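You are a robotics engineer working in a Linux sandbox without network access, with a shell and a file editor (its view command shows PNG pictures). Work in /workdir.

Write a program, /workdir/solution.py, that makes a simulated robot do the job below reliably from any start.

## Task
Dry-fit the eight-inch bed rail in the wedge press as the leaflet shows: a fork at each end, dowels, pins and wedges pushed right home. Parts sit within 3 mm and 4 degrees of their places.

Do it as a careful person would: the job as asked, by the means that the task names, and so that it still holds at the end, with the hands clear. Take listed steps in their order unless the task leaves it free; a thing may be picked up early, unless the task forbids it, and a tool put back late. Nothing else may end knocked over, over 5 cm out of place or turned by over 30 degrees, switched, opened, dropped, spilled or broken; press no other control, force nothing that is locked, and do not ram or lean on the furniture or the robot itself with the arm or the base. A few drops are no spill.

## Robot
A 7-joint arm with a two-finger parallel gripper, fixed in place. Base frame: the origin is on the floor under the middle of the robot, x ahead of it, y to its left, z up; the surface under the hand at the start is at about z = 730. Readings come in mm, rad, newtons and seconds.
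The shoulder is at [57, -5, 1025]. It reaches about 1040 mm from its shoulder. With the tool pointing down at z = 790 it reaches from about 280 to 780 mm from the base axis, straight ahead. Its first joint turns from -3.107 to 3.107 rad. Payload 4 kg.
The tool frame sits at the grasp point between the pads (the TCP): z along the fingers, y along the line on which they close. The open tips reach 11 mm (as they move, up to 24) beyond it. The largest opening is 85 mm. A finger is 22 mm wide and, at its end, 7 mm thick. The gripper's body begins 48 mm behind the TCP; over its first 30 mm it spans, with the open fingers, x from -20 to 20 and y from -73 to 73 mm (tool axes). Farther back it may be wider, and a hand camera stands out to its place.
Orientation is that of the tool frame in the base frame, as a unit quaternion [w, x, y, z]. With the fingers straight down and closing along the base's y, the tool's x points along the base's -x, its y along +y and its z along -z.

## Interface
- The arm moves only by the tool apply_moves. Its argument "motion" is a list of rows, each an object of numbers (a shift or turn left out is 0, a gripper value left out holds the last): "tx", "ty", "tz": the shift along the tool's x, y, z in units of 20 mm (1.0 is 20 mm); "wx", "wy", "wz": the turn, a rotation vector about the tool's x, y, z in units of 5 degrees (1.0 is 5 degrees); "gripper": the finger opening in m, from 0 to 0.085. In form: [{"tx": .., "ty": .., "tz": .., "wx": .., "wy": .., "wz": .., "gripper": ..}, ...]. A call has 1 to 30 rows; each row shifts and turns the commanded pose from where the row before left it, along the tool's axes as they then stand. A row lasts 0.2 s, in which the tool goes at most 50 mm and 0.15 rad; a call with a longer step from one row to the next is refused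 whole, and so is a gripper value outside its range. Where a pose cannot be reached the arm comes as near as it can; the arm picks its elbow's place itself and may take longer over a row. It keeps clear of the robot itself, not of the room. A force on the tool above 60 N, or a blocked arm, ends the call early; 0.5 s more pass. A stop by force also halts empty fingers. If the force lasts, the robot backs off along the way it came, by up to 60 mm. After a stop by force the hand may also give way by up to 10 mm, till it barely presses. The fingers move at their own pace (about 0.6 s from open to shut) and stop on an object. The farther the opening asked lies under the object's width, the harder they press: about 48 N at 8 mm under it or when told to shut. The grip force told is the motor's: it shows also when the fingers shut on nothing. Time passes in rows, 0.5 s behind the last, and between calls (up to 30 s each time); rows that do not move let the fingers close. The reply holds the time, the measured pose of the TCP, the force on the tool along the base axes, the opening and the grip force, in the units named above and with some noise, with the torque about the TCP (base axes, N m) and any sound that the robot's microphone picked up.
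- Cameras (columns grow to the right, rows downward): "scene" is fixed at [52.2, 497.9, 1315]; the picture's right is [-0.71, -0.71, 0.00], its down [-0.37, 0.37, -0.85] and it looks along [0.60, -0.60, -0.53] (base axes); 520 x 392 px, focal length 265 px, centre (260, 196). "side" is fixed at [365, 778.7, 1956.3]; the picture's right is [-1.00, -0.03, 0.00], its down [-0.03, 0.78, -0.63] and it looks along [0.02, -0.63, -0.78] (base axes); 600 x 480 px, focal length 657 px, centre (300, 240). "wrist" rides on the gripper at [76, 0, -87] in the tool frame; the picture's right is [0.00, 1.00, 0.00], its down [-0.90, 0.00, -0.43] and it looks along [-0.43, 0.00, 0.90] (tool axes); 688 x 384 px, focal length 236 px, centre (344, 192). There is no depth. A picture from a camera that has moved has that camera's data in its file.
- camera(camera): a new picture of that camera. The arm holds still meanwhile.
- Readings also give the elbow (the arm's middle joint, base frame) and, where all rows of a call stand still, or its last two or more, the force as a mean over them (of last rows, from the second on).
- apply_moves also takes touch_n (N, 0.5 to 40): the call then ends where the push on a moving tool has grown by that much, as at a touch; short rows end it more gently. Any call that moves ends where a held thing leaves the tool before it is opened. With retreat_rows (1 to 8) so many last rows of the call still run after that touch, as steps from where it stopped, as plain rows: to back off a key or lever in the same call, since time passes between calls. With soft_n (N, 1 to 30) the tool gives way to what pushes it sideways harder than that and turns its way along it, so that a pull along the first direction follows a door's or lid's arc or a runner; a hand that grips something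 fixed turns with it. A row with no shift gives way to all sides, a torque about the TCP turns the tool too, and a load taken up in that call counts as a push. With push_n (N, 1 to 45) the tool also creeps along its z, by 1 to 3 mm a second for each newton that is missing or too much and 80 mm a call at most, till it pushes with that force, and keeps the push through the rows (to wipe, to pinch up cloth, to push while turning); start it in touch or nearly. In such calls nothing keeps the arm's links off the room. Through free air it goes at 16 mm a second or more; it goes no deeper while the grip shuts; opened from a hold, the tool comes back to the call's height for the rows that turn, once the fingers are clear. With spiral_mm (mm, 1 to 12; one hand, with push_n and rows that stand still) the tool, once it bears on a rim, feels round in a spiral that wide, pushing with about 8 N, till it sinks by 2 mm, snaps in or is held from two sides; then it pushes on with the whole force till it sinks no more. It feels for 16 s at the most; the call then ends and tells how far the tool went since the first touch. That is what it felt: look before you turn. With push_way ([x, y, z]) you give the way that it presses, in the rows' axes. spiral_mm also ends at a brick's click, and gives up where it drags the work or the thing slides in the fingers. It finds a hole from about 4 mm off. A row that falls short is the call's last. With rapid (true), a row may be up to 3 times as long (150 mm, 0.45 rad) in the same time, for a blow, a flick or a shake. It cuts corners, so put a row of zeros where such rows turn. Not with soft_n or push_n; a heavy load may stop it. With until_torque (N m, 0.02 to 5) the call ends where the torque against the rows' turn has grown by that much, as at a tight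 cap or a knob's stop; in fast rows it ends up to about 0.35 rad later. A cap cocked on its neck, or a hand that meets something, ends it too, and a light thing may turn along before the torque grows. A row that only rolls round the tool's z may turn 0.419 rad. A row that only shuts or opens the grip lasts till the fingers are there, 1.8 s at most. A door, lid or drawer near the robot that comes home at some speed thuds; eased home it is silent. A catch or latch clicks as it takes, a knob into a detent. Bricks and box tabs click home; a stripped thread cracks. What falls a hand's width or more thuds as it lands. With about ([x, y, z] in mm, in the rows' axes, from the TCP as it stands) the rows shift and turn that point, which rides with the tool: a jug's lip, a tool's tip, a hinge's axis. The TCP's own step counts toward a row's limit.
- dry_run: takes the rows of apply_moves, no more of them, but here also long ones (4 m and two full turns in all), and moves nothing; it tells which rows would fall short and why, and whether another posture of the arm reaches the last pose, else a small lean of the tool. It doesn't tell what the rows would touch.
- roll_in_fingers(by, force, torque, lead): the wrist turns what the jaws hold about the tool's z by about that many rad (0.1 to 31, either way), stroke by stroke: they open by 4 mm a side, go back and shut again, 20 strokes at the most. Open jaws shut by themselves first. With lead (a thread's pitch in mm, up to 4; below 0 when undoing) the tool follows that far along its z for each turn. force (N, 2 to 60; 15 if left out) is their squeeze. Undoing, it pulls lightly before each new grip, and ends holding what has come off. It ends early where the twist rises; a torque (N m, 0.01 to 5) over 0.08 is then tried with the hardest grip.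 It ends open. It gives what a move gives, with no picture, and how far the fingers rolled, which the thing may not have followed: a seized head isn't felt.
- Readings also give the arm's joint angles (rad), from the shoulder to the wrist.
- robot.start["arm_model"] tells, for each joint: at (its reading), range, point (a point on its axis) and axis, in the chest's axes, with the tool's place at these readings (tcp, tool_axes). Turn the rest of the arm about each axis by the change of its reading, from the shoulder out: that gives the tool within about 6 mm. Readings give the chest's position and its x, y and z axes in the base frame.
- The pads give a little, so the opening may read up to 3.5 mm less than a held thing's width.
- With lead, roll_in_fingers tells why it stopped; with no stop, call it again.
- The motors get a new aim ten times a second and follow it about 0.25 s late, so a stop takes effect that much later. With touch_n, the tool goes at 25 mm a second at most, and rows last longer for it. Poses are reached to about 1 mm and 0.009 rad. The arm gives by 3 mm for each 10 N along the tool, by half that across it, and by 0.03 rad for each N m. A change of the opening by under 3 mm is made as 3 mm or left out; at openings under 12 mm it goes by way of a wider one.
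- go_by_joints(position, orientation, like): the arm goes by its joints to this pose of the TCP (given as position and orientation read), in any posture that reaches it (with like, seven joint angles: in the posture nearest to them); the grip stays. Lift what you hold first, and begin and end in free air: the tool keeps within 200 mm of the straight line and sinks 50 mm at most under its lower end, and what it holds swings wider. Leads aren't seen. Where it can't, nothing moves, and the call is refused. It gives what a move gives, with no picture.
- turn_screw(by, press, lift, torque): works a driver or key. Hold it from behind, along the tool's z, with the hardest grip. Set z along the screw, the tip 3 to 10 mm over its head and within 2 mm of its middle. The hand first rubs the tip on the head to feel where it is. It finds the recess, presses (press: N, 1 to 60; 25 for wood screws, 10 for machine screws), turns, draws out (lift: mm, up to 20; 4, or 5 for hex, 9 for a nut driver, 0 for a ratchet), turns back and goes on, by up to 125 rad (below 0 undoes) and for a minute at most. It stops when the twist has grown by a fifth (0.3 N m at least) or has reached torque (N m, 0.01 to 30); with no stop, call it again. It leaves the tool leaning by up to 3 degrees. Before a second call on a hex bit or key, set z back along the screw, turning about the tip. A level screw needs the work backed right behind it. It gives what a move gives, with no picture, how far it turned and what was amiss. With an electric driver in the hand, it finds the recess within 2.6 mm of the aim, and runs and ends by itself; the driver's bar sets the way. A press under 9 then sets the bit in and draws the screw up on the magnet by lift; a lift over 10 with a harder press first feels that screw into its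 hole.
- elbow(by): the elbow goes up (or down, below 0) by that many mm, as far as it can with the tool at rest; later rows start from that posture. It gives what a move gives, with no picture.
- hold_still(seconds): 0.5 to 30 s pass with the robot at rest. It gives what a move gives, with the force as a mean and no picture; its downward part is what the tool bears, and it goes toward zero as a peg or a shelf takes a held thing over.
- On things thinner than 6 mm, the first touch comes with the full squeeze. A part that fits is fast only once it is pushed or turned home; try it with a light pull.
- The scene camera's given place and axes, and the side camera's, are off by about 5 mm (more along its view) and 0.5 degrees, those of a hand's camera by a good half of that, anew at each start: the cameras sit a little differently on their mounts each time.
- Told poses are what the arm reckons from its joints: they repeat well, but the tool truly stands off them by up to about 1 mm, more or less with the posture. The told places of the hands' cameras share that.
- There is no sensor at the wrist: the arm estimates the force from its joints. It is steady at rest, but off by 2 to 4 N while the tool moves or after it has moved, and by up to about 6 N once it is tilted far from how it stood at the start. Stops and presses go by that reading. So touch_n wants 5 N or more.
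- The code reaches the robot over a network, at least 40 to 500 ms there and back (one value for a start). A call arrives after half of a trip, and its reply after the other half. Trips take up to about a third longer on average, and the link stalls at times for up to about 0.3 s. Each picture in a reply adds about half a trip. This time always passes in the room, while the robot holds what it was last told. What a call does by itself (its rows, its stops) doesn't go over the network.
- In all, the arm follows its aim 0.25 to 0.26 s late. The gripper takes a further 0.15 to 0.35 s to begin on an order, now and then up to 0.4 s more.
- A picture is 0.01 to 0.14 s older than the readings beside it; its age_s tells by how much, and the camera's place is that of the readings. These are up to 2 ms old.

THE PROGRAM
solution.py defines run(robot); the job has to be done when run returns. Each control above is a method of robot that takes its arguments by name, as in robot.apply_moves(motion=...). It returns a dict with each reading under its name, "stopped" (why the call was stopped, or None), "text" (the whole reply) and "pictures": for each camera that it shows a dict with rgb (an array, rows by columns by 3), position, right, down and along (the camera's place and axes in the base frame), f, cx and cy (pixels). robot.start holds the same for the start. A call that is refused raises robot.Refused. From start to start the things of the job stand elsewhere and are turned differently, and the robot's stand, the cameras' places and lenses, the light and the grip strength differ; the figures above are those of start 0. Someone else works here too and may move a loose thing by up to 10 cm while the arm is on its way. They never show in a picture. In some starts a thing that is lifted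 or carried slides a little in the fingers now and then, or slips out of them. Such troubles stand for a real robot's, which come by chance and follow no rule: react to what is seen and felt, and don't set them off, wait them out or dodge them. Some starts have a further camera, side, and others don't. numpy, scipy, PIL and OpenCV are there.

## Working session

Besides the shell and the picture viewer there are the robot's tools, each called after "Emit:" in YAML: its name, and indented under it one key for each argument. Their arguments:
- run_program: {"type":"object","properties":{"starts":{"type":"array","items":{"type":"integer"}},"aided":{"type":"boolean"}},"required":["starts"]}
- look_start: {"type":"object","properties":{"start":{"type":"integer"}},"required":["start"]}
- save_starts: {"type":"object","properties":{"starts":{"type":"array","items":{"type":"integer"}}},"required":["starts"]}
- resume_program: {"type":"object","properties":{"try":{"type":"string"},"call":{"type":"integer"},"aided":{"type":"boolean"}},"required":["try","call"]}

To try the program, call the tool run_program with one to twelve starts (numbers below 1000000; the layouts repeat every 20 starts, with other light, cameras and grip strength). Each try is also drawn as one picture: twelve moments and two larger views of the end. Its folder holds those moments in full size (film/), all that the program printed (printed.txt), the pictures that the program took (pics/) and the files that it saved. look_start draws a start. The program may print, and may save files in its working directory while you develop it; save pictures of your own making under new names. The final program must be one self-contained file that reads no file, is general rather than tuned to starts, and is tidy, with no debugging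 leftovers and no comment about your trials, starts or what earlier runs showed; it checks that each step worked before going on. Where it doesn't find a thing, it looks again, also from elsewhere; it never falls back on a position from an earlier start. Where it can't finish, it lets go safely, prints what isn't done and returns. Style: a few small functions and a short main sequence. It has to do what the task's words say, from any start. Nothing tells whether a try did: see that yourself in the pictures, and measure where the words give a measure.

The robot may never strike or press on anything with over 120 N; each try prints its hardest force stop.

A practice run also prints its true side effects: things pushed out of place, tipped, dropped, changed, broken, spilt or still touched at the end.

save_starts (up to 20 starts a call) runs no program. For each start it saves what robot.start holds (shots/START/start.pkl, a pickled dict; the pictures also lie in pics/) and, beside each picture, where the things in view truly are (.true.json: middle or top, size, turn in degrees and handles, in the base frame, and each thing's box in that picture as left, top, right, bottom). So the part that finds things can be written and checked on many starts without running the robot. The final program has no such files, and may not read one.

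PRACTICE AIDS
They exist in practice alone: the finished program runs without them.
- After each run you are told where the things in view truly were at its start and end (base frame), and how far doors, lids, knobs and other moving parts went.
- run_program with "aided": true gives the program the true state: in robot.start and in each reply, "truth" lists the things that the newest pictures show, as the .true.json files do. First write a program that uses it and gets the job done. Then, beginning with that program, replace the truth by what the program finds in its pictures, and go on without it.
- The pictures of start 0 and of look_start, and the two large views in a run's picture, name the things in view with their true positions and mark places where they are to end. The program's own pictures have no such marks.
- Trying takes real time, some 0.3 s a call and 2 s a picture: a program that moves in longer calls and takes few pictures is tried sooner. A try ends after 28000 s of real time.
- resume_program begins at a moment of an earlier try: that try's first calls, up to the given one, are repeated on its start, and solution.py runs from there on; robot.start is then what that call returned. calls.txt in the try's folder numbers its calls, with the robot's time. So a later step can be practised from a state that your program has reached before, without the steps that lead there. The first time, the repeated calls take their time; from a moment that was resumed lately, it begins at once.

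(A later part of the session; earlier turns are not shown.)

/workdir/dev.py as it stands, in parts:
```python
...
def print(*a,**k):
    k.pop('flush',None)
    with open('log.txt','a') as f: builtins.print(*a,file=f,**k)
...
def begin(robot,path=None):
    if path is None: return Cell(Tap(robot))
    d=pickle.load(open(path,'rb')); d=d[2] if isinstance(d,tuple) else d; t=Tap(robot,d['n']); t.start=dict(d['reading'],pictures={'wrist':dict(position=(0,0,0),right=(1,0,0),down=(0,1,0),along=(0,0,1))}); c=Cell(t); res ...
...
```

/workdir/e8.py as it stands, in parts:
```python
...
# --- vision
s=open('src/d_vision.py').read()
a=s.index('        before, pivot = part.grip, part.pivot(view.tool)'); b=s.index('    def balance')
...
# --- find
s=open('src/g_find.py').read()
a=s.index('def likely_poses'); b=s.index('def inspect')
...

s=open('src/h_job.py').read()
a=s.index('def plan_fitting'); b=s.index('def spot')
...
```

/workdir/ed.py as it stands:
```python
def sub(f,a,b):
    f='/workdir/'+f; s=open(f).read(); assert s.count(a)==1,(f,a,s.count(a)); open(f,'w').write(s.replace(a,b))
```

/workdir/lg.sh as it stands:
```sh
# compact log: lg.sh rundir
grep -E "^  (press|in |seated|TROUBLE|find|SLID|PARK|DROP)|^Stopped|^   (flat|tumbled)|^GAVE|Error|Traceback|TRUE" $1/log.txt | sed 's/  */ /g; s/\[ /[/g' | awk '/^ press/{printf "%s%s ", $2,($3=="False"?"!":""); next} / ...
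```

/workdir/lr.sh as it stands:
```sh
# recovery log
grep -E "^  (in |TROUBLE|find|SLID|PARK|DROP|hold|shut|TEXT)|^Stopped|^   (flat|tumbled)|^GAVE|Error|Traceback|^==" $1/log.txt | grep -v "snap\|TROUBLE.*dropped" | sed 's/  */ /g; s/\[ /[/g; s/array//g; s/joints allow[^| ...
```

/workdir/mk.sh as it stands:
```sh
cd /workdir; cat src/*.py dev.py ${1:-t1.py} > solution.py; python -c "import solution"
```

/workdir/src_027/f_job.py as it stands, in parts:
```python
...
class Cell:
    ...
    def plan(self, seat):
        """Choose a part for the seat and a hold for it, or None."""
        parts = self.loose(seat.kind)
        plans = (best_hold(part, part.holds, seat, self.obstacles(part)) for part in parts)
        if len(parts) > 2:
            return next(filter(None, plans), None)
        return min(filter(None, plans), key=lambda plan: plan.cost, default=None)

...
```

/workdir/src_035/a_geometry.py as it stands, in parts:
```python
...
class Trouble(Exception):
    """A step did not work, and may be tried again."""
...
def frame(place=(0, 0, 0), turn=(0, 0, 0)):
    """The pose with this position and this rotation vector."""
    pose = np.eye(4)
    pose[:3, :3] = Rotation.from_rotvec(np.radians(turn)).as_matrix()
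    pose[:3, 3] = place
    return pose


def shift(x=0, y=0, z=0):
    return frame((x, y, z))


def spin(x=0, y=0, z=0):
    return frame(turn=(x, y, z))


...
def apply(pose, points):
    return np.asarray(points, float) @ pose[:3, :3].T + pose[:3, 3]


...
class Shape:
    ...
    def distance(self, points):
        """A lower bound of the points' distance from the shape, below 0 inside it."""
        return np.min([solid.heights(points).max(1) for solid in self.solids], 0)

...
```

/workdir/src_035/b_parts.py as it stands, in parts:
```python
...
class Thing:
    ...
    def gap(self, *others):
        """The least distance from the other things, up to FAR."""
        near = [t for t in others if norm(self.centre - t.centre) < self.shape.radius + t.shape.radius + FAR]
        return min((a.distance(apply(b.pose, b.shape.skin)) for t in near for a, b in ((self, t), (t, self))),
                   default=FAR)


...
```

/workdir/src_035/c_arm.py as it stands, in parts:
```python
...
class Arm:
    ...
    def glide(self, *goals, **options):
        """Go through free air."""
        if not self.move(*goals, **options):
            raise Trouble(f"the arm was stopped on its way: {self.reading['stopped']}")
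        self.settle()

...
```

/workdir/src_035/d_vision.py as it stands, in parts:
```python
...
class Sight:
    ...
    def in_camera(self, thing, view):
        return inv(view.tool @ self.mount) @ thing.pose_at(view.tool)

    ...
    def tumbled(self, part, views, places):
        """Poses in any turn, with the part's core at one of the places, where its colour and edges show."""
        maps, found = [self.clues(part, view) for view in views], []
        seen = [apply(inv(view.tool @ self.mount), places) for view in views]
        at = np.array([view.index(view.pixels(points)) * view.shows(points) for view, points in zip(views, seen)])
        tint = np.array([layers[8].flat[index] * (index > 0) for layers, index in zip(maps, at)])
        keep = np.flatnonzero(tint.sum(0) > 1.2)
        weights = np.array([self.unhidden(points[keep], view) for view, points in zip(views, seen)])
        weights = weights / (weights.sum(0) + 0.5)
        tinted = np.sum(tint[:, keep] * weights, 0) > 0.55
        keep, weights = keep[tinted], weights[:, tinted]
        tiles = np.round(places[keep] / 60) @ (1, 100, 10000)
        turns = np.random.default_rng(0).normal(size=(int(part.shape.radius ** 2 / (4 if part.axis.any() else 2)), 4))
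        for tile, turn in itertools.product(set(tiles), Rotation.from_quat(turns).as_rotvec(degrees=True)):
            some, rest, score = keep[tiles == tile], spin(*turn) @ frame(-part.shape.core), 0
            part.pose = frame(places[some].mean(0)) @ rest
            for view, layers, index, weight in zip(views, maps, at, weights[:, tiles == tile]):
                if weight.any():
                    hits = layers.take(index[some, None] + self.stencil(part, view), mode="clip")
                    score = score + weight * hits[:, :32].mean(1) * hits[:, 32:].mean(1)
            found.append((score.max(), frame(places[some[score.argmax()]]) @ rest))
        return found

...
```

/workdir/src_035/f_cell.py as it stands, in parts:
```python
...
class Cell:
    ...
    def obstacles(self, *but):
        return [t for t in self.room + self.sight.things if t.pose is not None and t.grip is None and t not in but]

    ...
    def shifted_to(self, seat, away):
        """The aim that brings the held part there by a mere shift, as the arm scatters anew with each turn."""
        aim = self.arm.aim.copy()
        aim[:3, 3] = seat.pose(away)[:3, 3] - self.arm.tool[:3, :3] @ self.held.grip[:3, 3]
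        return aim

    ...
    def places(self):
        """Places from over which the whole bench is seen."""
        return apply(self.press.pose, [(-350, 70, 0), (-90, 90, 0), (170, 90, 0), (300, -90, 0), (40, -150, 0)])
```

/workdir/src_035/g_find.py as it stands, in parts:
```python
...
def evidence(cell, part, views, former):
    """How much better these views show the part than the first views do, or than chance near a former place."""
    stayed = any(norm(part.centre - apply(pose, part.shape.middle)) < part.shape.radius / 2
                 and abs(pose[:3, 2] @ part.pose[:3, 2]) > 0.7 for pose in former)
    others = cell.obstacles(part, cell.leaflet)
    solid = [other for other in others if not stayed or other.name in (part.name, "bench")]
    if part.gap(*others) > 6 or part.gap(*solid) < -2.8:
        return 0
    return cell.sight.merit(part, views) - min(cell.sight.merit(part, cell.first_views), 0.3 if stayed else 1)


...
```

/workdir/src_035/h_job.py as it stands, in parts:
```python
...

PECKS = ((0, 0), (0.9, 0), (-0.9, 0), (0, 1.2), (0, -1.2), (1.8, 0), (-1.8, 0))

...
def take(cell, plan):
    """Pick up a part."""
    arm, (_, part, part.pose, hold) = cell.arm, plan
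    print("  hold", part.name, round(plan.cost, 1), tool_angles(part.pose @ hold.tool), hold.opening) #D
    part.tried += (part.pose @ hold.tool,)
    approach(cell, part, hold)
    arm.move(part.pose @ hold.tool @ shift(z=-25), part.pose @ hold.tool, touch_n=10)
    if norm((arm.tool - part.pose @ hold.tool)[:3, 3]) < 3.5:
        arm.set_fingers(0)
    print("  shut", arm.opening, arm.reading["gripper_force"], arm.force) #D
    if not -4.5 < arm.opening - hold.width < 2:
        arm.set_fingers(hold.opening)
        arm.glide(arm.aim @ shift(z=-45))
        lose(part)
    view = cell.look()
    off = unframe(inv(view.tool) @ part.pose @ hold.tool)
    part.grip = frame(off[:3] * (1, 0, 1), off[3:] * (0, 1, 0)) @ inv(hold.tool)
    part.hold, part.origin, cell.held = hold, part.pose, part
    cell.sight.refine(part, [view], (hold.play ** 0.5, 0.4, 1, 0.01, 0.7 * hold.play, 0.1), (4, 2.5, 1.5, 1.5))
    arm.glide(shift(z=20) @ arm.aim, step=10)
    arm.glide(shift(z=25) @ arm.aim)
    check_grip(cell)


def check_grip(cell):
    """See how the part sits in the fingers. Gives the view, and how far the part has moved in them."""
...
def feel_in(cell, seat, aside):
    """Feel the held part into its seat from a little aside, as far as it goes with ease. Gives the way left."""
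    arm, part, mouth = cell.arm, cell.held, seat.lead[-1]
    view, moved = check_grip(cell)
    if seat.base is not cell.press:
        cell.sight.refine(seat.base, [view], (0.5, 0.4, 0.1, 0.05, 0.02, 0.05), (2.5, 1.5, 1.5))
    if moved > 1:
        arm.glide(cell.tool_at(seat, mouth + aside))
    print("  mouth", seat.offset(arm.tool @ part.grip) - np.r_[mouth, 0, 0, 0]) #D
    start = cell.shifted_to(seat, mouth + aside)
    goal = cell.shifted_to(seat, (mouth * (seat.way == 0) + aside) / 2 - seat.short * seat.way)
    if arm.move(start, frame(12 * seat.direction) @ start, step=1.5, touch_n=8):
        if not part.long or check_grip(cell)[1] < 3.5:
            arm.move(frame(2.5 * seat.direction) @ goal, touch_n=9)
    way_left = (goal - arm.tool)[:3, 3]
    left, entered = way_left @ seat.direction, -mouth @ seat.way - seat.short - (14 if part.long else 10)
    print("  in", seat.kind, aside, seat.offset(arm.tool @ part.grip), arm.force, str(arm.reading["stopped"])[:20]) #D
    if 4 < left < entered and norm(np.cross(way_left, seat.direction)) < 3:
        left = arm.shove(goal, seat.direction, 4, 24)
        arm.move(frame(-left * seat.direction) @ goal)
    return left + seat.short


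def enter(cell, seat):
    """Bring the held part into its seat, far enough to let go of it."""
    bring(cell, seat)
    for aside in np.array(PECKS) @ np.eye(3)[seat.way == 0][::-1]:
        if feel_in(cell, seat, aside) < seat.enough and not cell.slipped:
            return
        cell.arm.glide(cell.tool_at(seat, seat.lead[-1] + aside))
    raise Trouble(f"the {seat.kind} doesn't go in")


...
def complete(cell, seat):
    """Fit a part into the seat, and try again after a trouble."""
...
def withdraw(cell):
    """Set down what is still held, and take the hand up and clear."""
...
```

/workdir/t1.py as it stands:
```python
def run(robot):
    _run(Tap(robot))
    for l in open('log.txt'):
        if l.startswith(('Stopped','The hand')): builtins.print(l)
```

```bash
cd /workdir && cat > e1.py <<'E'
from ed import sub
sub('src/h_job.py',"PECKS = ((0, 0), (0.9, 0), (-0.9, 0), (0, 1.2), (0, -1.2), (1.8, 0), (-1.8, 0))","PECKS = ((0, 0), (-1, 0), (1, 0), (0, 1.1), (0, -1.1), (-2, 0), (2, 0))")
sub('src/h_job.py',"np.eye(3)[seat.way == 0][::-1]:","np.eye(3)[seat.way == 0][::1 if cell.held.long else -1]:")
sub('src/h_job.py',"""    start = cell.shifted_to(seat, mouth + aside)
""","""    start, rest = cell.shifted_to(seat, mouth + aside), arm.force
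""")
sub('src/h_job.py',"""        if not part.long or check_grip(cell)[1] < 3.5:
""","""        caught = seat.base is cell.press and (rest - arm.force) @ seat.direction > 3.5
        if not part.long or (not caught and check_grip(cell)[1] < 3.5):
""")
sub('src/h_job.py',"""    arm.glide(shift(z=25) @ arm.aim)
    check_grip(cell)
""","""    arm.glide(shift(z=25) @ arm.aim)
    if check_grip(cell)[1] > 12:
        raise Trouble(f"the {part.name} has slid too far in the fingers")
""")
sub('src/g_find.py',"""    others = cell.obstacles(part, cell.leaflet)
    solid = [other for other in others if not stayed or other.name in (part.name, "bench")]
    if part.gap(*others) > 6 or part.gap(*solid) < -2.8:
        return 0
""","""    others, may_fit_holes = cell.obstacles(part, cell.leaflet), stayed or part.axis.any()
    solid = [other for other in others if not may_fit_holes or other.name in (part.name, "bench")]
    buried = not stayed and min(other.distance(apply(part.pose, [part.shape.core])) for other in others) < 2.5
    if buried or part.gap(*others) > 6 or part.gap(*solid) < -2.8:
        return 0
""")
sub('src/d_vision.py',"""                if weight.any():
""","""                if weight.any() and self.in_camera(part, view)[2, 3] > 2 * part.shape.radius:
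""")
sub('src/d_vision.py',"keep[tiles == tile], spin(*turn) @ frame(-part.shape.core), 0","keep[tiles == tile], spin(*turn) @ frame(-part.shape.core), np.zeros(np.sum(tiles == tile))")
E
python e1.py; grep -n "np.zeros(np.sum" -B3 -A8 src/d_vision.py; grep -n -E "TROUBLE|^==" runs/035_start203/log.txt | head -12; ls runs/035_start203 | head -80 | tr '\n' ' '
```

```text
237-        tiles = np.round(places[keep] / 60) @ (1, 100, 10000)
238-        turns = np.random.default_rng(0).normal(size=(int(part.shape.radius ** 2 / (4 if part.axis.any() else 2)), 4))
239-        for tile, turn in itertools.product(set(tiles), Rotation.from_quat(turns).as_rotvec(degrees=True)):
240:            some, rest, score = keep[tiles == tile], spin(*turn) @ frame(-part.shape.core), np.zeros(np.sum(tiles == tile))
241-            part.pose = frame(places[some].mean(0)) @ rest
242-            for view, layers, index, weight in zip(views, maps, at, weights[:, tiles == tile]):
243-                if weight.any() and self.in_camera(part, view)[2, 3] > 2 * part.shape.radius:
244-                    hits = layers.take(index[some, None] + self.stencil(part, view), mode="clip")
245-                    score = score + weight * hits[:, :32].mean(1) * hits[:, 32:].mean(1)
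246-            found.append((score.max(), frame(places[some[score.argmax()]]) @ rest))
247-        return found
248-
17:== 0 call 45 t=63.5 cpu=35
39:== 1 call 80 t=142.4 cpu=39
72:== 2 call 128 t=205.6 cpu=45
99:== 3 call 175 t=267.6 cpu=52
107:  TROUBLE 190 the arm was stopped on its way: stopped in row 8: the held thing left the tool; the commanded pose is now the measured one 0.0
calls.txt film film.png log.txt look_0003.pkl look_0007.pkl look_0011.pkl look_0016.pkl look_0018.pkl look_0021.pkl look_0024.pkl look_0026.pkl look_0029.pkl look_0032.pkl look_0035.pkl look_0038.pkl look_0041.pkl look_0045.pkl look_0050.pkl look_0054.pkl look_0057.pkl look_0060.pkl look_0067.pkl look_0069.pkl look_0071.pkl look_0073.pkl look_0080.pkl look_0085.pkl look_0087.pkl look_0090.pkl look_0093.pkl look_0100.pkl look_0102.pkl look_0136.pkl look_0138.pkl look_0141.pkl look_0144.pkl look_0149.pkl look_0151.pkl look_0181.pkl look_0183.pkl look_0186.pkl look_0189.pkl look_0195.pkl look_0198.pkl look_0201.pkl look_0205.pkl look_0217.pkl look_0221.pkl look_0227.pkl look_0232.pkl look_0242.pkl look_0247.pkl look_0253.pkl look_0258.pkl look_0269.pkl look_0273.pkl look_0276.pkl look_0281.pkl look_0289.pkl look_0293.pkl look_0296.pkl look_0299.pkl look_0309.pkl look_0314.pkl look_0320.pkl look_0325.pkl look_0335.pkl look_0339.pkl look_0342.pkl look_0346.pkl look_0354.pkl look_0357.pkl look_0360.pkl look_0365.pkl look_0373.pkl look_0376.pkl look_0379.pkl look_0382.pkl look_0390.pkl 
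```

```bash
cd /workdir && cat > e1.py <<'E'
from ed import sub
sub('src/d_vision.py',"""            some, rest, score = keep[tiles == tile], spin(*turn) @ frame(-part.shape.core), np.zeros(np.sum(tiles == tile))
            part.pose = frame(places[some].mean(0)) @ rest
""","""            some, rest = keep[tiles == tile], spin(*turn) @ frame(-part.shape.core)
            part.pose, score = frame(places[some].mean(0)) @ rest, np.zeros(len(some))
""")
sub('src/d_vision.py',"score = score + weight * hits","score += weight * hits")
E
python e1.py; sed -n 100,130p runs/035_start203/log.txt | cut -c1-220; sed -n 185,196p runs/035_start203/calls.txt | cut -c1-200
```

```text
  hold dowel 9.6 [-15.02   0.     0.03] 24
   sees 181 dowel 0.56 [ 0.07  0.05 -0.   -0.    0.    0.14]
   sees 183 dowel 0.56 [-0.54  0.32  0.   -0.    0.    0.18]
  shut 9.8 72.0 [ 0.9  0.6 -0.1]
   true held 189 dowel [ 0.51 -0.48 -0.64] tilt 0
   grip 189 dowel 0.0 [-0.   -0.02 -0.02 -0.    0.    0.  ] 9.8
  TEXT 190 joints allow a turn about the tool's z of: [5.061, -1.92] | heard: thud | stops so far: 1, the hardest at 60 N | stopped in row 8: the held thing left the tool; the commanded pose is now the measured one [-1.6
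  TROUBLE 190 the arm was stopped on its way: stopped in row 8: the held thing left the tool; the commanded pose is now the measured one 0.0
Trying again: the arm was stopped on its way: stopped in row 8: the held thing left the tool; the commanded pose is now the measured one.
   TRUE off 195 dowel [31.05 20.96  4.49] 62.0 36 [739.0, 782.0]
   TRUE off 198 dowel [31.05 20.96  4.49] 62.0 36 [739.0, 782.0]
   TRUE off 201 dowel [31.05 20.96  4.49] 62.0 36 [739.0, 782.0]
  ELBOW 202 67.23667617440128 [-1.374, 0.546, 0.627, 1.148, -0.311, 1.538, -1.347]
   -> 42.85238661277903 [-1.477, 0.522, 0.426, 1.141, -0.208, 1.518, -1.422]
   TRUE off 205 dowel [31.05 20.96  4.49] 62.0 36 [739.0, 782.0]
   flat [(0.1, array([-325.,  169.,   26.])), (0.06, array([-324.,  167.,   39.])), (0.0, array([-227.,  223.,    4.]))]
   flat [(0.34, array([-331.,  162.,   28.])), (0.32, array([-333.,  162.,   26.])), (0.26, array([-334.,  166.,   20.]))]
  ELBOW 205 55.47413249760908 [-1.365, 0.426, 0.565, 1.321, -0.227, 1.461, -2.049]
   -> 18.852467748291303 [-1.571, 0.401, 0.234, 1.311, -0.093, 1.442, -2.164]
  ELBOW 210 69.87710701409019 [-1.923, 0.592, -0.545, 1.073, 0.295, 1.545, 1.079]
   -> 45.991352609589576 [-1.834, 0.562, -0.354, 1.08, 0.187, 1.527, 1.147]
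  ELBOW 212 67.93578222970838 [-1.887, 0.625, -0.527, 1.014, 0.297, 1.567, 1.972]
   -> 47.094241173920985 [-1.812, 0.599, -0.358, 1.018, 0.197, 1.553, 2.033]
  ELBOW 214 61.63505160775057 [-1.833, 0.737, -0.358, 1.367, 0.267, 1.087, 2.185]
   -> 34.17713445975265 [-1.737, 0.712, -0.182, 1.372, 0.133, 1.068, 2.285]
  ELBOW 222 53.94429233758044 [-1.374, 0.634, 0.393, 1.492, -0.258, 1.065, 0.328]
   -> 19.487544191469357 [-1.508, 0.618, 0.168, 1.484, -0.108, 1.047, 0.206]
  ELBOW 224 55.79725680690593 [-1.332, 0.637, 0.408, 1.491, -0.272, 1.068, -0.593]
   -> 9.11562310249061 [-1.515, 0.618, 0.105, 1.48, -0.068, 1.044, -0.756]
  ELBOW 229 70.98003937588072 [-1.304, 0.716, 0.499, 1.367, -0.351, 1.148, -2.121]
   -> 39.80066534828234 [-1.407, 0.691, 0.307, 1.361, -0.215, 1.121, -2.218]
185 284.4 s apply_moves
186 284.6 s camera
187 285.7 s apply_moves
188 286.5 s apply_moves
189 286.6 s camera
190 289.7 s apply_moves
191 291.1 s apply_moves
192 292.7 s apply_moves
193 294.9 s apply_moves
194 296.1 s apply_moves
195 296.2 s camera
196 298.5 s apply_moves
```

```bash
cd /workdir && cat > t7.py <<'E'
RESUME='/workdir/runs/035_start203/look_0195.pkl'
UPTO=5
def run(robot):
    c=begin(robot,RESUME)
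    for p in c.parts:
        if p.pose is None: p.pose=p.origin; p.lost=True
    try:
        for s in c.seats[:UPTO]:
            if s.part is None: complete(c,s)
    except Stuck as e: print('Stopped',e)
    withdraw(c)
E
sh mk.sh t7.py
```

```text
(no output)
```

Emit:
resume_program:
  try: "035_start203"
  call: 195
  aided: true

```text
start 203: the program ran to its end; ended at 1533 s after 635 calls; force stops 1, the hardest at 60 N; side effects: none; picture: runs/036_start203/film.png
truly, at the start (base frame, mm): wide cherry board middle [630.0, -141.0, 805.0], turned -45.0 degrees; narrow cherry board middle [579.0, -192.0, 773.0], turned -45.0 degrees; shouldered batten middle [277.0, -270.0, 741.0], turned -136.0 degrees; walnut fork middle [46.0, -688.0, 782.0], turned -125.0 degrees; steel pin middle [178.0, -593.0, 755.0], turned -135.0 degrees; red wedge middle [384.0, -250.0, 740.0], turned -133.0 degrees; walnut fork middle [102.0, -740.0, 782.0], turned -138.0 degrees; steel pin middle [140.0, -630.0, 755.0], turned -135.0 degrees; red wedge middle [188.0, -504.0, 740.0], turned 114.0 degrees; fluted dowel middle [72.0, -491.0, 756.0], turned -135.0 degrees; fluted dowel middle [41.0, -522.0, 756.0], turned -135.0 degrees; fluted dowel middle [10.0, -553.0, 756.0], turned -135.0 degrees; fluted dowel middle [103.0, -522.0, 756.0], turned -135.0 degrees; fluted dowel middle [72.0, -553.0, 756.0], turned -135.0 degrees; fluted dowel middle [41.0, -584.0, 756.0], turned -135.0 degrees
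truly, at the end (base frame, mm): wide cherry board middle [390.0, -412.0, 815.0], turned -135.0 degrees; narrow cherry board middle [579.0, -192.0, 773.0], turned -45.0 degrees; shouldered batten middle [277.0, -270.0, 741.0], turned -136.0 degrees; walnut fork middle [46.0, -688.0, 782.0], turned -125.0 degrees; steel pin middle [178.0, -593.0, 755.0], turned -135.0 degrees; red wedge middle [384.0, -250.0, 740.0], turned -133.0 degrees; walnut fork middle [102.0, -740.0, 782.0], turned -138.0 degrees; steel pin middle [140.0, -630.0, 755.0], turned -135.0 degrees; red wedge middle [188.0, -504.0, 740.0], turned 114.0 degrees; fluted dowel middle [305.0, -497.0, 881.0], turned -19.0 degrees; fluted dowel middle [130.0, -580.0, 735.0], turned 149.0 degrees; fluted dowel middle [441.0, -361.0, 881.0], turned -135.0 degrees; fluted dowel middle [475.0, -327.0, 881.0], turned -105.0 degrees; fluted dowel middle [339.0, -463.0, 881.0], turned -15.0 degrees; fluted dowel middle [41.0, -584.0, 756.0], turned -135.0 degrees
```

```bash
cd /workdir && sh lr.sh runs/036_start203 330; grep TRUE runs/036_start203/log.txt | awk '{k=$4 $5 $6 $7; if(!(k in S)){S[k]=1; print}}'
```

```text
 flat [(0.08, ([-330., 169., 26.])), (0.0, ([-103., 219., 2.])), (0.0, ([-286., 181., 5.]))]
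 flat [(0.35, ([-332., 164., 28.])), (0.31, ([-341., 155., 26.])), (0.3, ([-333., 162., 30.]))]
 find 236 dowel 0.68 0.38 [-331.48 164.04 31.08] [-0.68 -0. -0.73]
 find 263 dowel 0.48 0.15 [-340.94 152.59 26.42] [-0.26 -0. 0.97]
 flat [(0.0, ([-217., 282., 252.])), (0.0, ([-211., 285., 264.])), (0.0, ([-146., 103., 242.]))]
 flat [(0.02, ([-327., 169., 25.])), (0.0, ([-362., 181., 4.])), (0.0, ([-287., 181., 6.]))]
 flat [(0.29, ([-332., 163., 29.])), (0.26, ([-354., 157., 22.])), (0.24, ([-333., 163., 31.]))]
 find 312 dowel 0.65 0.23 [-332.62 162.29 30.01] [-0.59 -0. -0.81]
 find 338 dowel 0.45 0.24 [-353.94 156.94 21.4 ] [-0.59 -0. -0.81]
 flat [(0.0, ([-335., 25., 164.])), (0.0, ([-335., 18., 157.])), (0.0, ([-335., 15., 155.]))]
 find truth [(([-332., 162., 30.]), 36)]
 hold dowel 40.0 [63.41 18.04 20.21] 24; shut 9.4 71.6 [0.4 -2.4 1.8]; in dowel [0. 0. 0.] [-0.1 -0.75 20.94 -0.13 0.07 -0.11]  in dowel [0. -1. 0.] [0.87 -0.98 20.7 -0.18 -0.05 -0.16]  in dowel [0. 1. 0.] [-0.06 0.37 20.88 -0.17 -0.03 -0.14]  in dowel [1.1 0. 0. ] [1.44 -0.53 20.63 -0.18 -0.05 -0.19]  in dowel [-1.1 0. 0. ] [-0
 TEXT 386  heard: thud | stops so far: 1, the hardest at 60 N | stopped in row 7: the held thing left the tool; the commanded pose is now the measured one [-1.54 0.59 -0.22 0.85 0.12 1.71 2.28]
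 TROUBLE 386 the arm was stopped on its way: stopped in row 7: the held thing left the tool; the commanded pose is now the measured one 0.0
 flat [(0.11, ([-335., 165., 31.])), (0.0, ([-269., 166., 4.])), (0.0, ([-127., 219., 2.]))]
 flat [(0.2, ([-135., 40., 41.])), (0.15, ([-137., 36., 24.])), (0.11, ([-304., 14., 30.]))]
 find 422 dowel 0.54 0.18 [-137.77 38.97 39.87] [-0.99 0. -0.12]
 flat [(0.0, ([-281., -128., 243.])), (0.0, ([-285., -115., 240.])), (0.0, ([-282., -127., 244.]))]
 flat [(0.14, ([-333., 163., 30.])), (0.0, ([-365., 180., 5.])), (0.0, ([-269., 163., 3.]))]
 flat [(0.1, ([-116., 49., 28.])), (0.04, ([-136., 47., 22.])), (0.04, ([-306., 14., 29.]))]
 flat [(0.0, ([-268., 73., 221.])), (0.0, ([-268., 71., 220.])), (0.0, ([-274., -64., 158.]))]
 flat [(0.07, ([-335., 163., 31.])), (0.01, ([-214., 234., 4.])), (0.0, ([-382., 163., 4.]))]
 flat [(0.1, ([-309., 15., 38.])), (0.02, ([-150., 46., 52.])), (0.0, ([-305., 13., 28.]))]
 flat [(0.0, ([-286., -105., 245.])), (0.0, ([-289., -101., 245.])), (0.0, ([-287., -110., 238.]))]
 flat [(0.03, ([-234., 235., 4.])), (0.03, ([-335., 162., 31.])), (0.02, ([-58., 219., 3.]))]
 flat [(0.1, ([32., 28., 28.])), (0.0, ([-157., 219., 2.])), (0.0, ([-118., 219., 3.]))]
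 flat [(0.0, ([1., 106., 262.])), (0.0, ([135., 94., 204.])), (0.0, ([-288., 68., 246.]))]
 flat [(0.23, ([-336., 171., 31.])), (0.18, ([34., -421., 5.])), (0.15, ([-273., 103., 20.]))]
 find 520 dowel 0.3 -0.1 [-336.26 172.13 30.04] [-0.68 0.01 0.73]
 find 545 dowel 0.2 0.2 [32.95 -422.71 4.97] [-1. -0. -0.]
 flat [(0.16, ([149., -41., 35.])), (0.15, ([152., -39., 29.])), (0.13, ([159., -46., 24.]))]
 flat [(0.0, ([-191., -158., 208.])), (0.0, ([-174., -168., 214.])), (0.0, ([-195., -154., 215.]))]
 flat [(0.13, ([-327., 168., 32.])), (0.01, ([318., 235., 4.])), (0.0, ([144., 219., 2.]))]
 flat [(0.37, ([138., 32., 26.])), (0.16, ([145., -45., 56.])), (0.13, ([129., 29., 21.]))]
 find 583 dowel 0.55 0.13 [134.24 29.11 20.58] [-0.81 0.01 -0.59]
 flat [(0.0, ([-66., 96., 186.])), (0.0, ([-56., 98., 188.])), (0.0, ([126., -48., 194.]))]
 flat [(0.17, ([-274., 103., 21.])), (0.17, ([270., 146., 4.])), (0.11, ([260., 156., 5.]))]
 flat [(0.13, ([154., -48., 23.])), (0.1, ([330., -85., 43.])), (0.09, ([334., 111., 41.]))]
 flat [(0.34, ([177., 34., 242.])), (0.26, ([149., -42., 148.])), (0.25, ([196., -22., 163.]))]
 find 620 dowel 0.29 0.09 [176.55 32.9 239.67] [-0.94 0. 0.35]
 find 643 dowel 0.35 0.21 [148.72 -42.44 142.43] [-0.56 -0. 0.83]
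 flat [(0.09, ([-335., 162., 31.])), (0.0, ([-364., 182., 5.])), (0.0, ([-359., 219., 2.]))]
 flat [(0.1, ([-115., 50., 28.])), (0.07, ([-305., 15., 31.])), (0.07, ([-132., 43., 27.]))]
 flat [(0.0, ([-271., 128., 203.])), (0.0, ([-219., 59., 183.])), (0.0, ([-268., 30., 214.]))]
 flat [(0.23, ([-333., 161., 31.])), (0.0, ([-22., 219., 3.])), (0.0, ([-285., 184., 5.]))]
 find 712 dowel 0.3 0.0 [-332.99 162.23 24.06] [-0.84 -0. 0.54]
 flat [(0.75, ([-303., 65., 5.])), (0.19, ([32., 29., 22.])), (0.03, ([-113., 49., 22.]))]
 find 737 dowel 0.88 0.68 [-303.16 65.4 4.84] [-1. 0. 0.]
 find truth [(([-304., 65., 5.]), 90)]
 hold dowel 9.0 [-75.02 -0.03 0.02] 24; shut 9.8 71.8 [-0.6 -0.6 0.2]; in dowel [0. 0. 0.] [0.14 0.14 6.92 -0.03 0.01 0. ] == 4
 hold dowel 12.8 [-135.02 -0.03 -0.01] 24; shut 9.8 71.8 [0. -0.7 0.9]; in dowel [0. 0. 0.] [0.02 -0.57 14.77 -0.08 0.13 0.15] == 5
   TRUE off 199 dowel [31.05 20.96  4.49] 62.0 36 [739.0, 782.0]
   TRUE off 247 dowel [ 1.07 10.59  4.55] 62.0 36 [739.0, 782.0]
   TRUE off 322 dowel [11.68 18.23  8.11] 62.0 36 [739.0, 782.0]
   TRUE off 390 dowel [ 57.82 -27.02 -20.53] 149.0 90 [728.0, 741.0]
```

```bash
cd /workdir && grep -v "ELBOW\|^   ->" runs/036_start203/log.txt | grep -A50 -m1 "hold dowel" | cut -c1-200
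```

```text
  hold dowel 40.0 [63.41 18.04 20.21] 24
   sees 348 dowel 0.67 [ 1.02 -1.4  -0.18 -3.65 -2.1  -4.54]
   sees 350 dowel 0.62 [ 0.75 -2.03  0.33 -1.29 -0.74 -1.6 ]
  shut 9.4 71.6 [ 0.4 -2.4  1.8]
   true held 356 dowel [-2.02  0.45 -0.11] tilt 36
   grip 356 dowel 0.1 [ 0.   -0.12  0.02 -0.    0.    0.01] 9.4
   true held 362 dowel [-1.77 -0.11  0.16] tilt 8
   grip 362 dowel 0.2 [ 0.    0.16  0.01 -0.   -0.    0.  ] 9.4
   true held 364 dowel [-2.17  0.06  0.26] tilt 8
   grip 364 dowel 0.1 [ 0.    0.07  0.01 -0.    0.    0.  ] 9.4
  mouth [ 0.69  0.43 -0.18  0.04 -0.12 -0.14]
  in dowel [0. 0. 0.] [-0.1  -0.75 20.94 -0.13  0.07 -0.11] [-1.2 -2.1  2.1] stopped in row 9: th
   true held 367 dowel [-2.34 -0.48  0.68] tilt 9
   grip 367 dowel 0.0 [ 0.    0.03  0.   -0.   -0.    0.  ] 9.4
  mouth [ 0.38 -0.98 -0.19 -0.24  0.11 -0.11]
  in dowel [ 0. -1.  0.] [ 0.87 -0.98 20.7  -0.18 -0.05 -0.16] [-0.2 -1.5  1.5] stopped in row 9: th
   true held 370 dowel [-2.15 -0.23  0.78] tilt 9
   grip 370 dowel 0.0 [ 0.    0.03  0.01 -0.   -0.    0.  ] 9.4
  mouth [ 0.4  -0.52  0.38 -0.28  0.01 -0.12]
  in dowel [0. 1. 0.] [-0.06  0.37 20.88 -0.17 -0.03 -0.14] [-0.6 -2.   0.6] stopped in row 11: t
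   true held 373 dowel [-2.47 -0.88  0.32] tilt 9
   grip 373 dowel 0.0 [ 0.   -0.02  0.   -0.   -0.    0.  ] 9.4
  mouth [-0.31  1.21  0.14 -0.28  0.01 -0.12]
  in dowel [1.1 0.  0. ] [ 1.44 -0.53 20.63 -0.18 -0.05 -0.19] [-1.  -1.5  0.6] stopped in row 11: t
   true held 376 dowel [-1.77 -0.09 -0.21] tilt 9
   grip 376 dowel 0.0 [-0.    0.02 -0.01 -0.    0.    0.  ] 9.4
  mouth [ 0.96  0.01  0.25 -0.27  0.01 -0.13]
  in dowel [-1.1  0.   0. ] [-0.06 -0.38 20.95 -0.17 -0.03 -0.15] [-0.9 -0.7  0.9] stopped in row 10: t
   true held 379 dowel [-2.34 -0.56 -0.12] tilt 8
   grip 379 dowel 0.0 [ 0.   -0.02  0.01 -0.   -0.    0.  ] 9.4
  mouth [-0.56  0.39 -0.94  0.32  0.03  0.23]
  in dowel [ 0. -2.  0.] [ 0.8  -3.02 20.84  0.28 -0.08  0.24] [-0.5 -1.6  0.8] stopped in row 11: t
   true held 382 dowel [-2.71 -0.45  0.42] tilt 8
   grip 382 dowel 0.0 [ 0.    0.01  0.01 -0.   -0.    0.  ] 9.4
  mouth [-0.67 -1.86 -0.14  0.27 -0.07  0.23]
  in dowel [0. 2. 0.] [ 0.64  1.12 20.98  0.16 -0.03  0.25] [-0.4 -2.1  1.8] stopped in row 12: t
  TROUBLE 384 the dowel doesn't go in 9.4
Trying again: the dowel doesn't go in.
  TEXT 386 joints allow a turn about the tool's z of: [5.76, -0.873] | heard: thud | stops so far: 1, the hardest at 60 N | stopped in row 7: the held thing left the tool; the commanded pose is now th
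  TROUBLE 386 the arm was stopped on its way: stopped in row 7: the held thing left the tool; the commanded pose is now the measured one 0.0
Trying again: the arm was stopped on its way: stopped in row 7: the held thing left the tool; the commanded pose is now the measured one.
   TRUE off 390 dowel [ 57.82 -27.02 -20.53] 149.0 90 [728.0, 741.0]
   TRUE off 393 dowel [ 57.82 -27.02 -20.53] 149.0 90 [728.0, 741.0]
   TRUE off 396 dowel [ 57.82 -27.02 -20.53] 149.0 90 [728.0, 741.0]
   TRUE off 400 dowel [ 57.82 -27.02 -20.53] 149.0 90 [728.0, 741.0]
   flat [(0.11, array([-335.,  165.,   31.])), (0.0, array([-269.,  166.,    4.])), (0.0, array([-127.,  219.,    2.]))]
   flat [(0.2, array([-135.,   40.,   41.])), (0.15, array([-137.,   36.,   24.])), (0.11, array([-304.,   14.,   30.]))]
   TRUE off 411 dowel [ 57.82 -27.02 -20.53] 149.0 90 [728.0, 741.0]
   TRUE off 415 dowel [ 57.82 -27.02 -20.53] 149.0 90 [728.0, 741.0]
   TRUE off 418 dowel [ 57.82 -27.02 -20.53] 149.0 90 [728.0, 741.0]
   TRUE off 422 dowel [ 57.82 -27.02 -20.53] 149.0 90 [728.0, 741.0]
```

```bash
cd /workdir && cat > t8.py <<'E'
_take=take; SEEN=set()
def take(c,plan):
    _take(c,plan)
    if plan.part.name not in SEEN:
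        SEEN.add(plan.part.name); raise Trouble('forced '+plan.part.name)
E
cat t1.py >> t8.py; sh mk.sh t8.py
```

```text
(no output)
```

Emit:
run_program:
  starts: [202,217,208,214]
  aided: true

```text
start 202: the program ran to its end; ended at 2076 s after 1098 calls; force stops 0; side effects: none; picture: runs/037_start202/film.png
truly, at the start (base frame, mm): wide cherry board middle [701.0, -70.0, 805.0], turned -45.0 degrees; narrow cherry board middle [650.0, -121.0, 773.0], turned -45.0 degrees; shouldered batten middle [349.0, -193.0, 741.0], turned -135.0 degrees; walnut fork middle [106.0, -602.0, 782.0], turned -115.0 degrees; steel pin middle [249.0, -522.0, 755.0], turned -135.0 degrees; red wedge middle [463.0, -169.0, 740.0], turned 25.0 degrees; walnut fork middle [176.0, -664.0, 782.0], turned -133.0 degrees; steel pin middle [211.0, -560.0, 755.0], turned -135.0 degrees; red wedge middle [277.0, -351.0, 740.0], turned -140.0 degrees; fluted dowel middle [143.0, -420.0, 756.0], turned -135.0 degrees; fluted dowel middle [112.0, -451.0, 756.0], turned -135.0 degrees; fluted dowel middle [81.0, -482.0, 756.0], turned -135.0 degrees; fluted dowel middle [174.0, -451.0, 756.0], turned -135.0 degrees; fluted dowel middle [143.0, -482.0, 756.0], turned -135.0 degrees; fluted dowel middle [112.0, -513.0, 756.0], turned -135.0 degrees
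truly, at the end (base frame, mm): wide cherry board middle [462.0, -340.0, 815.0], turned -135.0 degrees; narrow cherry board middle [462.0, -340.0, 916.0], turned -135.0 degrees; shouldered batten middle [462.0, -340.0, 976.0], turned 45.0 degrees; walnut fork middle [370.0, -432.0, 913.0], turned 45.0 degrees; steel pin middle [335.0, -458.0, 1003.0], turned -135.0 degrees; red wedge middle [343.0, -460.0, 997.0], turned -135.0 degrees; walnut fork middle [553.0, -249.0, 913.0], turned 45.0 degrees; steel pin middle [579.0, -214.0, 1003.0], turned -135.0 degrees; red wedge middle [580.0, -222.0, 997.0], turned 45.0 degrees; fluted dowel middle [377.0, -425.0, 881.0], turned -32.0 degrees; fluted dowel middle [411.0, -391.0, 881.0], turned -75.0 degrees; fluted dowel middle [479.0, -323.0, 881.0], turned -46.0 degrees; fluted dowel middle [547.0, -255.0, 881.0], turned -104.0 degrees; fluted dowel middle [513.0, -289.0, 881.0], turned 164.0 degrees; fluted dowel middle [445.0, -357.0, 881.0], turned -45.0 degrees; rail leaflet middle [278.0, -764.0, 863.0], turned -135.0 degrees

start 217: the program ran to its end; ended at 2086 s after 1186 calls; force stops 2, the hardest at 60 N; side effects: none; picture: runs/037_start217/film.png
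truly, at the start (base frame, mm): wide cherry board middle [595.0, -247.0, 805.0], turned -45.0 degrees; narrow cherry board middle [544.0, -298.0, 773.0], turned -45.0 degrees; shouldered batten middle [242.0, -391.0, 741.0], turned -131.0 degrees; walnut fork middle [-8.0, -782.0, 782.0], turned -126.0 degrees; steel pin middle [143.0, -699.0, 755.0], turned -135.0 degrees; red wedge middle [372.0, -366.0, 740.0], turned 46.0 degrees; walnut fork middle [97.0, -808.0, 782.0], turned -125.0 degrees; steel pin middle [105.0, -736.0, 755.0], turned -135.0 degrees; red wedge middle [236.0, -494.0, 740.0], turned -138.0 degrees; fluted dowel middle [37.0, -597.0, 756.0], turned -135.0 degrees; fluted dowel middle [6.0, -628.0, 756.0], turned -135.0 degrees; fluted dowel middle [-25.0, -659.0, 756.0], turned -135.0 degrees; fluted dowel middle [68.0, -628.0, 756.0], turned -135.0 degrees; fluted dowel middle [37.0, -659.0, 756.0], turned -135.0 degrees; fluted dowel middle [6.0, -690.0, 756.0], turned -135.0 degrees
truly, at the end (base frame, mm): wide cherry board middle [354.0, -518.0, 815.0], turned 45.0 degrees; narrow cherry board middle [354.0, -519.0, 916.0], turned 45.0 degrees; shouldered batten middle [355.0, -518.0, 976.0], turned -135.0 degrees; walnut fork middle [445.0, -429.0, 913.0], turned 45.0 degrees; steel pin middle [229.0, -635.0, 1003.0], turned -135.0 degrees; red wedge middle [237.0, -637.0, 997.0], turned -135.0 degrees; walnut fork middle [265.0, -608.0, 913.0], turned -135.0 degrees; steel pin middle [473.0, -391.0, 1003.0], turned -135.0 degrees; red wedge middle [474.0, -398.0, 997.0], turned 45.0 degrees; fluted dowel middle [270.0, -603.0, 881.0], turned 27.0 degrees; fluted dowel middle [304.0, -569.0, 881.0], turned -77.0 degrees; fluted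 dowel middle [337.0, -535.0, 881.0], turned -135.0 degrees; fluted dowel middle [439.0, -434.0, 881.0], turned -106.0 degrees; fluted dowel middle [405.0, -467.0, 881.0], turned 164.0 degrees; fluted dowel middle [371.0, -501.0, 881.0], turned -87.0 degrees

start 208: the program ran to its end; ended at 2042 s after 1129 calls; force stops 0; side effects: none; picture: runs/037_start208/film.png
truly, at the start (base frame, mm): wide cherry board middle [545.0, 246.0, 805.0], turned 0.0 degrees; narrow cherry board middle [545.0, 174.0, 773.0], turned 0.0 degrees; shouldered batten middle [381.0, -96.0, 741.0], turned -90.0 degrees; walnut fork middle [447.0, -551.0, 782.0], turned -108.0 degrees; steel pin middle [545.0, -394.0, 755.0], turned -90.0 degrees; red wedge middle [456.0, 62.0, 740.0], turned -101.0 degrees; walnut fork middle [569.0, -538.0, 782.0], turned -118.0 degrees; steel pin middle [545.0, -447.0, 755.0], turned -90.0 degrees; red wedge middle [459.0, -183.0, 740.0], turned -79.0 degrees; fluted dowel middle [398.0, -396.0, 756.0], turned -90.0 degrees; fluted dowel middle [398.0, -440.0, 756.0], turned -90.0 degrees; fluted dowel middle [398.0, -484.0, 756.0], turned -90.0 degrees; fluted dowel middle [442.0, -396.0, 756.0], turned -90.0 degrees; fluted dowel middle [442.0, -440.0, 756.0], turned -90.0 degrees; fluted dowel middle [442.0, -484.0, 756.0], turned -90.0 degrees
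truly, at the end (base frame, mm): wide cherry board middle [567.0, -116.0, 815.0], turned 90.0 degrees; narrow cherry board middle [567.0, -116.0, 916.0], turned 90.0 degrees; shouldered batten middle [567.0, -116.0, 976.0], turned 90.0 degrees; walnut fork middle [567.0, 14.0, 913.0], turned -90.0 degrees; steel pin middle [560.0, -288.0, 1003.0], turned -90.0 degrees; red wedge middle [567.0, 53.0, 997.0], turned 90.0 degrees; walnut fork middle [567.0, -244.0, 913.0], turned -90.0 degrees; steel pin middle [561.0, 57.0, 1003.0], turned -90.0 degrees; red wedge middle [567.0, -283.0, 997.0], turned -90.0 degrees; fluted dowel middle [567.0, -236.0, 881.0], turned -13.0 degrees; fluted dowel middle [567.0, -188.0, 881.0], turned -31.0 degrees; fluted dowel middle [567.0, -140.0, 881.0], turned -90.0 degrees; fluted dowel middle [567.0, 4.0, 881.0], turned -48.0 degrees; fluted dowel middle [567.0, -44.0, 881.0], turned -151.0 degrees; fluted dowel middle [567.0, -92.0, 881.0], turned -90.0 degrees; rail leaflet middle [739.0, -545.0, 863.0], turned -90.0 degrees

start 214: the program ran to its end; ended at 1844 s after 1123 calls; force stops 0; side effects: none; picture: runs/037_start214/film.png
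truly, at the start (base frame, mm): wide cherry board middle [395.0, 346.0, 805.0], turned 0.0 degrees; narrow cherry board middle [395.0, 274.0, 773.0], turned 0.0 degrees; shouldered batten middle [255.0, -39.0, 741.0], turned -90.0 degrees; walnut fork middle [355.0, -417.0, 782.0], turned -69.0 degrees; steel pin middle [395.0, -294.0, 755.0], turned -90.0 degrees; red wedge middle [315.0, 76.0, 740.0], turned 80.0 degrees; walnut fork middle [444.0, -406.0, 782.0], turned -78.0 degrees; steel pin middle [395.0, -347.0, 755.0], turned -90.0 degrees; red wedge middle [314.0, -55.0, 740.0], turned 81.0 degrees; fluted dowel middle [248.0, -296.0, 756.0], turned -90.0 degrees; fluted dowel middle [248.0, -340.0, 756.0], turned -90.0 degrees; fluted dowel middle [248.0, -384.0, 756.0], turned -90.0 degrees; fluted dowel middle [292.0, -296.0, 756.0], turned -90.0 degrees; fluted dowel middle [292.0, -340.0, 756.0], turned -90.0 degrees; fluted dowel middle [292.0, -384.0, 756.0], turned -90.0 degrees
truly, at the end (base frame, mm): wide cherry board middle [417.0, -14.0, 815.0], turned 90.0 degrees; narrow cherry board middle [417.0, -14.0, 916.0], turned 90.0 degrees; shouldered batten middle [418.0, -14.0, 976.0], turned -90.0 degrees; walnut fork middle [417.0, -141.0, 913.0], turned -90.0 degrees; steel pin middle [410.0, -188.0, 1003.0], turned 90.0 degrees; red wedge middle [417.0, -183.0, 997.0], turned -90.0 degrees; walnut fork middle [417.0, 114.0, 913.0], turned 90.0 degrees; steel pin middle [411.0, 158.0, 1003.0], turned -90.0 degrees; red wedge middle [418.0, 153.0, 997.0], turned 90.0 degrees; fluted dowel middle [417.0, -134.0, 881.0], turned 41.0 degrees; fluted dowel middle [417.0, -86.0, 881.0], turned 151.0 degrees; fluted dowel middle [417.0, -38.0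, 881.0], turned -90.0 degrees; fluted dowel middle [417.0, 106.0, 881.0], turned -60.0 degrees; fluted dowel middle [417.0, 58.0, 881.0], turned -151.0 degrees; fluted dowel middle [417.0, 10.0, 881.0], turned 1.0 degrees; rail leaflet middle [591.0, -435.0, 863.0], turned -91.0 degrees
```

```bash
cd /workdir; for s in 202 217 208 214; do echo "--- $s"; grep -E "TROUBLE|SLID|  find [0-9]|PARK" runs/037_start$s/log.txt | sed 's/  */ /g' | cut -c1-130; grep -E "^  in " runs/037_start$s/log.txt | grep -v "\[0. 0. 0.\]" | sed 's/  */ /g' | cut -c1-100; done
```

```text
--- 202
 SLID 61 wide board 3.4
 TROUBLE 61 forced wide board 19.8
 find 103 wide board 1.05 0.75 [361.28 22.14 74.55] [-0. 0. 1.]
 SLID 140 wide board 3.2
 TROUBLE 181 forced dowel 9.5
 find 231 dowel 0.81 0.51 [-282.1 169.24 25.45] [-0. -0. 1.]
 TROUBLE 522 forced narrow board 19.8
 find 569 narrow board 1.0 0.7 [289.49 21.79 42.74] [-0. -0. 1.]
 SLID 594 narrow board 6.4
 TROUBLE 622 forced fork 46.0
 find 669 fork 0.97 0.67 [-435.44 66.31 51.72] [ 0. -0. 1.]
 SLID 723 fork 5.7
 TROUBLE 748 forced batten 31.9
 find 788 batten 0.95 0.65 [ 25.3 184.09 10.6 ] [0. 0. 1.]
 TROUBLE 836 forced pin 21.7
 find 885 pin 0.79 0.49 [-278.9 21.03 24.56] [-0. -0. 1.]
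 TROUBLE 966 forced wedge 31.9
 find 1016 wedge 0.84 0.54 [-137.22 121.52 9.75] [0. 0. 1.]
 SLID 1081 wedge 4.1
 in wide board [-1. 0. 0.] [-0.7 -0.09 35.17 -0.08 -0.61 0.23] [-1.7 -1. 0. ] None
 in wide board [1. 0. 0.] [ 0.14 -0.57 35.34 -0.23 -0.69 0.14] [-3.9 -0.8 0.2] None
 in wide board [0. 1.1 0. ] [-0.18 0.04 35.28 -0.09 -0.66 -0.28] [ 0. -1.5 -0.2] None
 in wide board [ 0. -1.1 0. ] [-0.59 -0.99 0.79 0.2 0.33 0. ] [-4.4 0.9 1. ] None
--- 217
 TROUBLE 62 forced wide board 19.6
 find 106 wide board 1.05 0.75 [361.64 21.85 75.46] [-0. 0. 1.]
 TROUBLE 165 forced dowel 9.6
 find 218 dowel 0.86 0.56 [-281.56 168.16 25.61] [-0. 0. 1.]
 TROUBLE 505 forced narrow board 19.6
 find 553 narrow board 1.03 0.73 [289.51 21.83 42.39] [-0. 0. 1.]
 TROUBLE 611 forced fork 45.9
 find 652 fork 0.98 0.68 [-444.46 70.25 51.76] [-0. -0. 1.]
 SLID 705 fork 3.3
 TROUBLE 729 the arm was stopped on its way: stopped in row 2: the held thing left the tool; the commanded pose is now the measure
 find 764 batten 0.97 0.67 [ 9.03 170.25 10.77] [-0. -0. 1.]
 TROUBLE 781 forced batten 31.8
 find 822 batten 0.97 0.67 [ 8.61 170.45 10.75] [0. 0. 1.]
 TROUBLE 867 forced pin 21.5
 find 909 pin 0.76 0.46 [-278.46 22.05 26.34] [0. 0. 1.]
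 SLID 958 pin 3.2
 TROUBLE 987 forced wedge 31.8
 find 1039 wedge 0.97 0.67 [-68.18 100.61 9.39] [0. 0. 1.]
 PARK wedge [ 58.85 150. -0.05] [-0. -0. 1.]
 find 1151 wedge 0.85 0.71 [ 77.41 140.01 9.75] [0. 0. 1.]
 SLID 1168 wedge 2.6
--- 208
 TROUBLE 60 forced wide board 19.5
 find 104 wide board 1.06 0.76 [360.95 21.19 74.9 ] [-0. -0. 1.]
 TROUBLE 160 forced dowel 9.6
 find 215 dowel 0.8 0.5 [-281.45 169.6 26.47] [-0. 0. 1.]
 TROUBLE 279 the arm was stopped on its way: stopped in row 1: the held thing left the tool; the commanded pose is now the measure
 find 326 dowel 0.8 0.5 [-281.24 125.29 26.12] [-0. -0. 1.]
 TROUBLE 573 forced narrow board 19.5
 find 622 narrow board 1.04 0.74 [288.97 21.28 42.39] [-0. 0. 1.]
 TROUBLE 681 forced fork 46.0
 find 723 fork 0.96 0.66 [-437.44 119.86 51.92] [0. 0. 1.]
 TROUBLE 798 forced batten 32.0
 find 842 batten 0.92 0.62 [ 17.82 185.95 10.58] [ 0. -0. 1.]
 TROUBLE 889 forced pin 21.6
 find 933 pin 0.76 0.46 [-278.88 20.15 24.51] [-0. -0. 1.]
 TROUBLE 1016 forced wedge 32.0
 find 1059 wedge 0.92 0.62 [178.41 110.08 9.42] [0. 0. 1.]
--- 214
 TROUBLE 62 forced wide board 19.7
 find 105 wide board 1.07 0.77 [361.34 21.2 74.84] [-0. -0. 1.]
 TROUBLE 159 forced dowel 9.7
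 find 207 dowel 0.78 0.48 [-281.19 168.49 26.03] [-0. -0. 1.]
 TROUBLE 477 forced narrow board 19.7
 find 520 narrow board 1.03 0.73 [289.64 20.93 42.6 ] [-0. 0. 1.]
 TROUBLE 573 forced fork 45.9
 find 621 fork 0.94 0.64 [-402.07 61.4 51.66] [0. 0. 1.]
 TROUBLE 696 forced batten 32.1
 find 746 batten 0.91 0.61 [-24.18 161.53 10.63] [ 0. -0. 1.]
 TROUBLE 791 forced pin 21.6
 find 838 pin 0.71 0.41 [-278.25 20.79 23.69] [-0. 0. 1.]
 find 858 pin 0.74 0.44 [-278.34 20.75 24. ] [-0. 0. 1.]
 TROUBLE 940 forced wedge 32.1
 find 982 wedge 0.8 0.5 [-39.2 102.86 9.81] [-0. -0. 1.]
 PARK wedge [ 58.85 -130. 0.02] [0. 0. 1.]
 find 1090 wedge 0.86 0.86 [ 80.36 -131.88 9.57] [0. 0. 1.]
```

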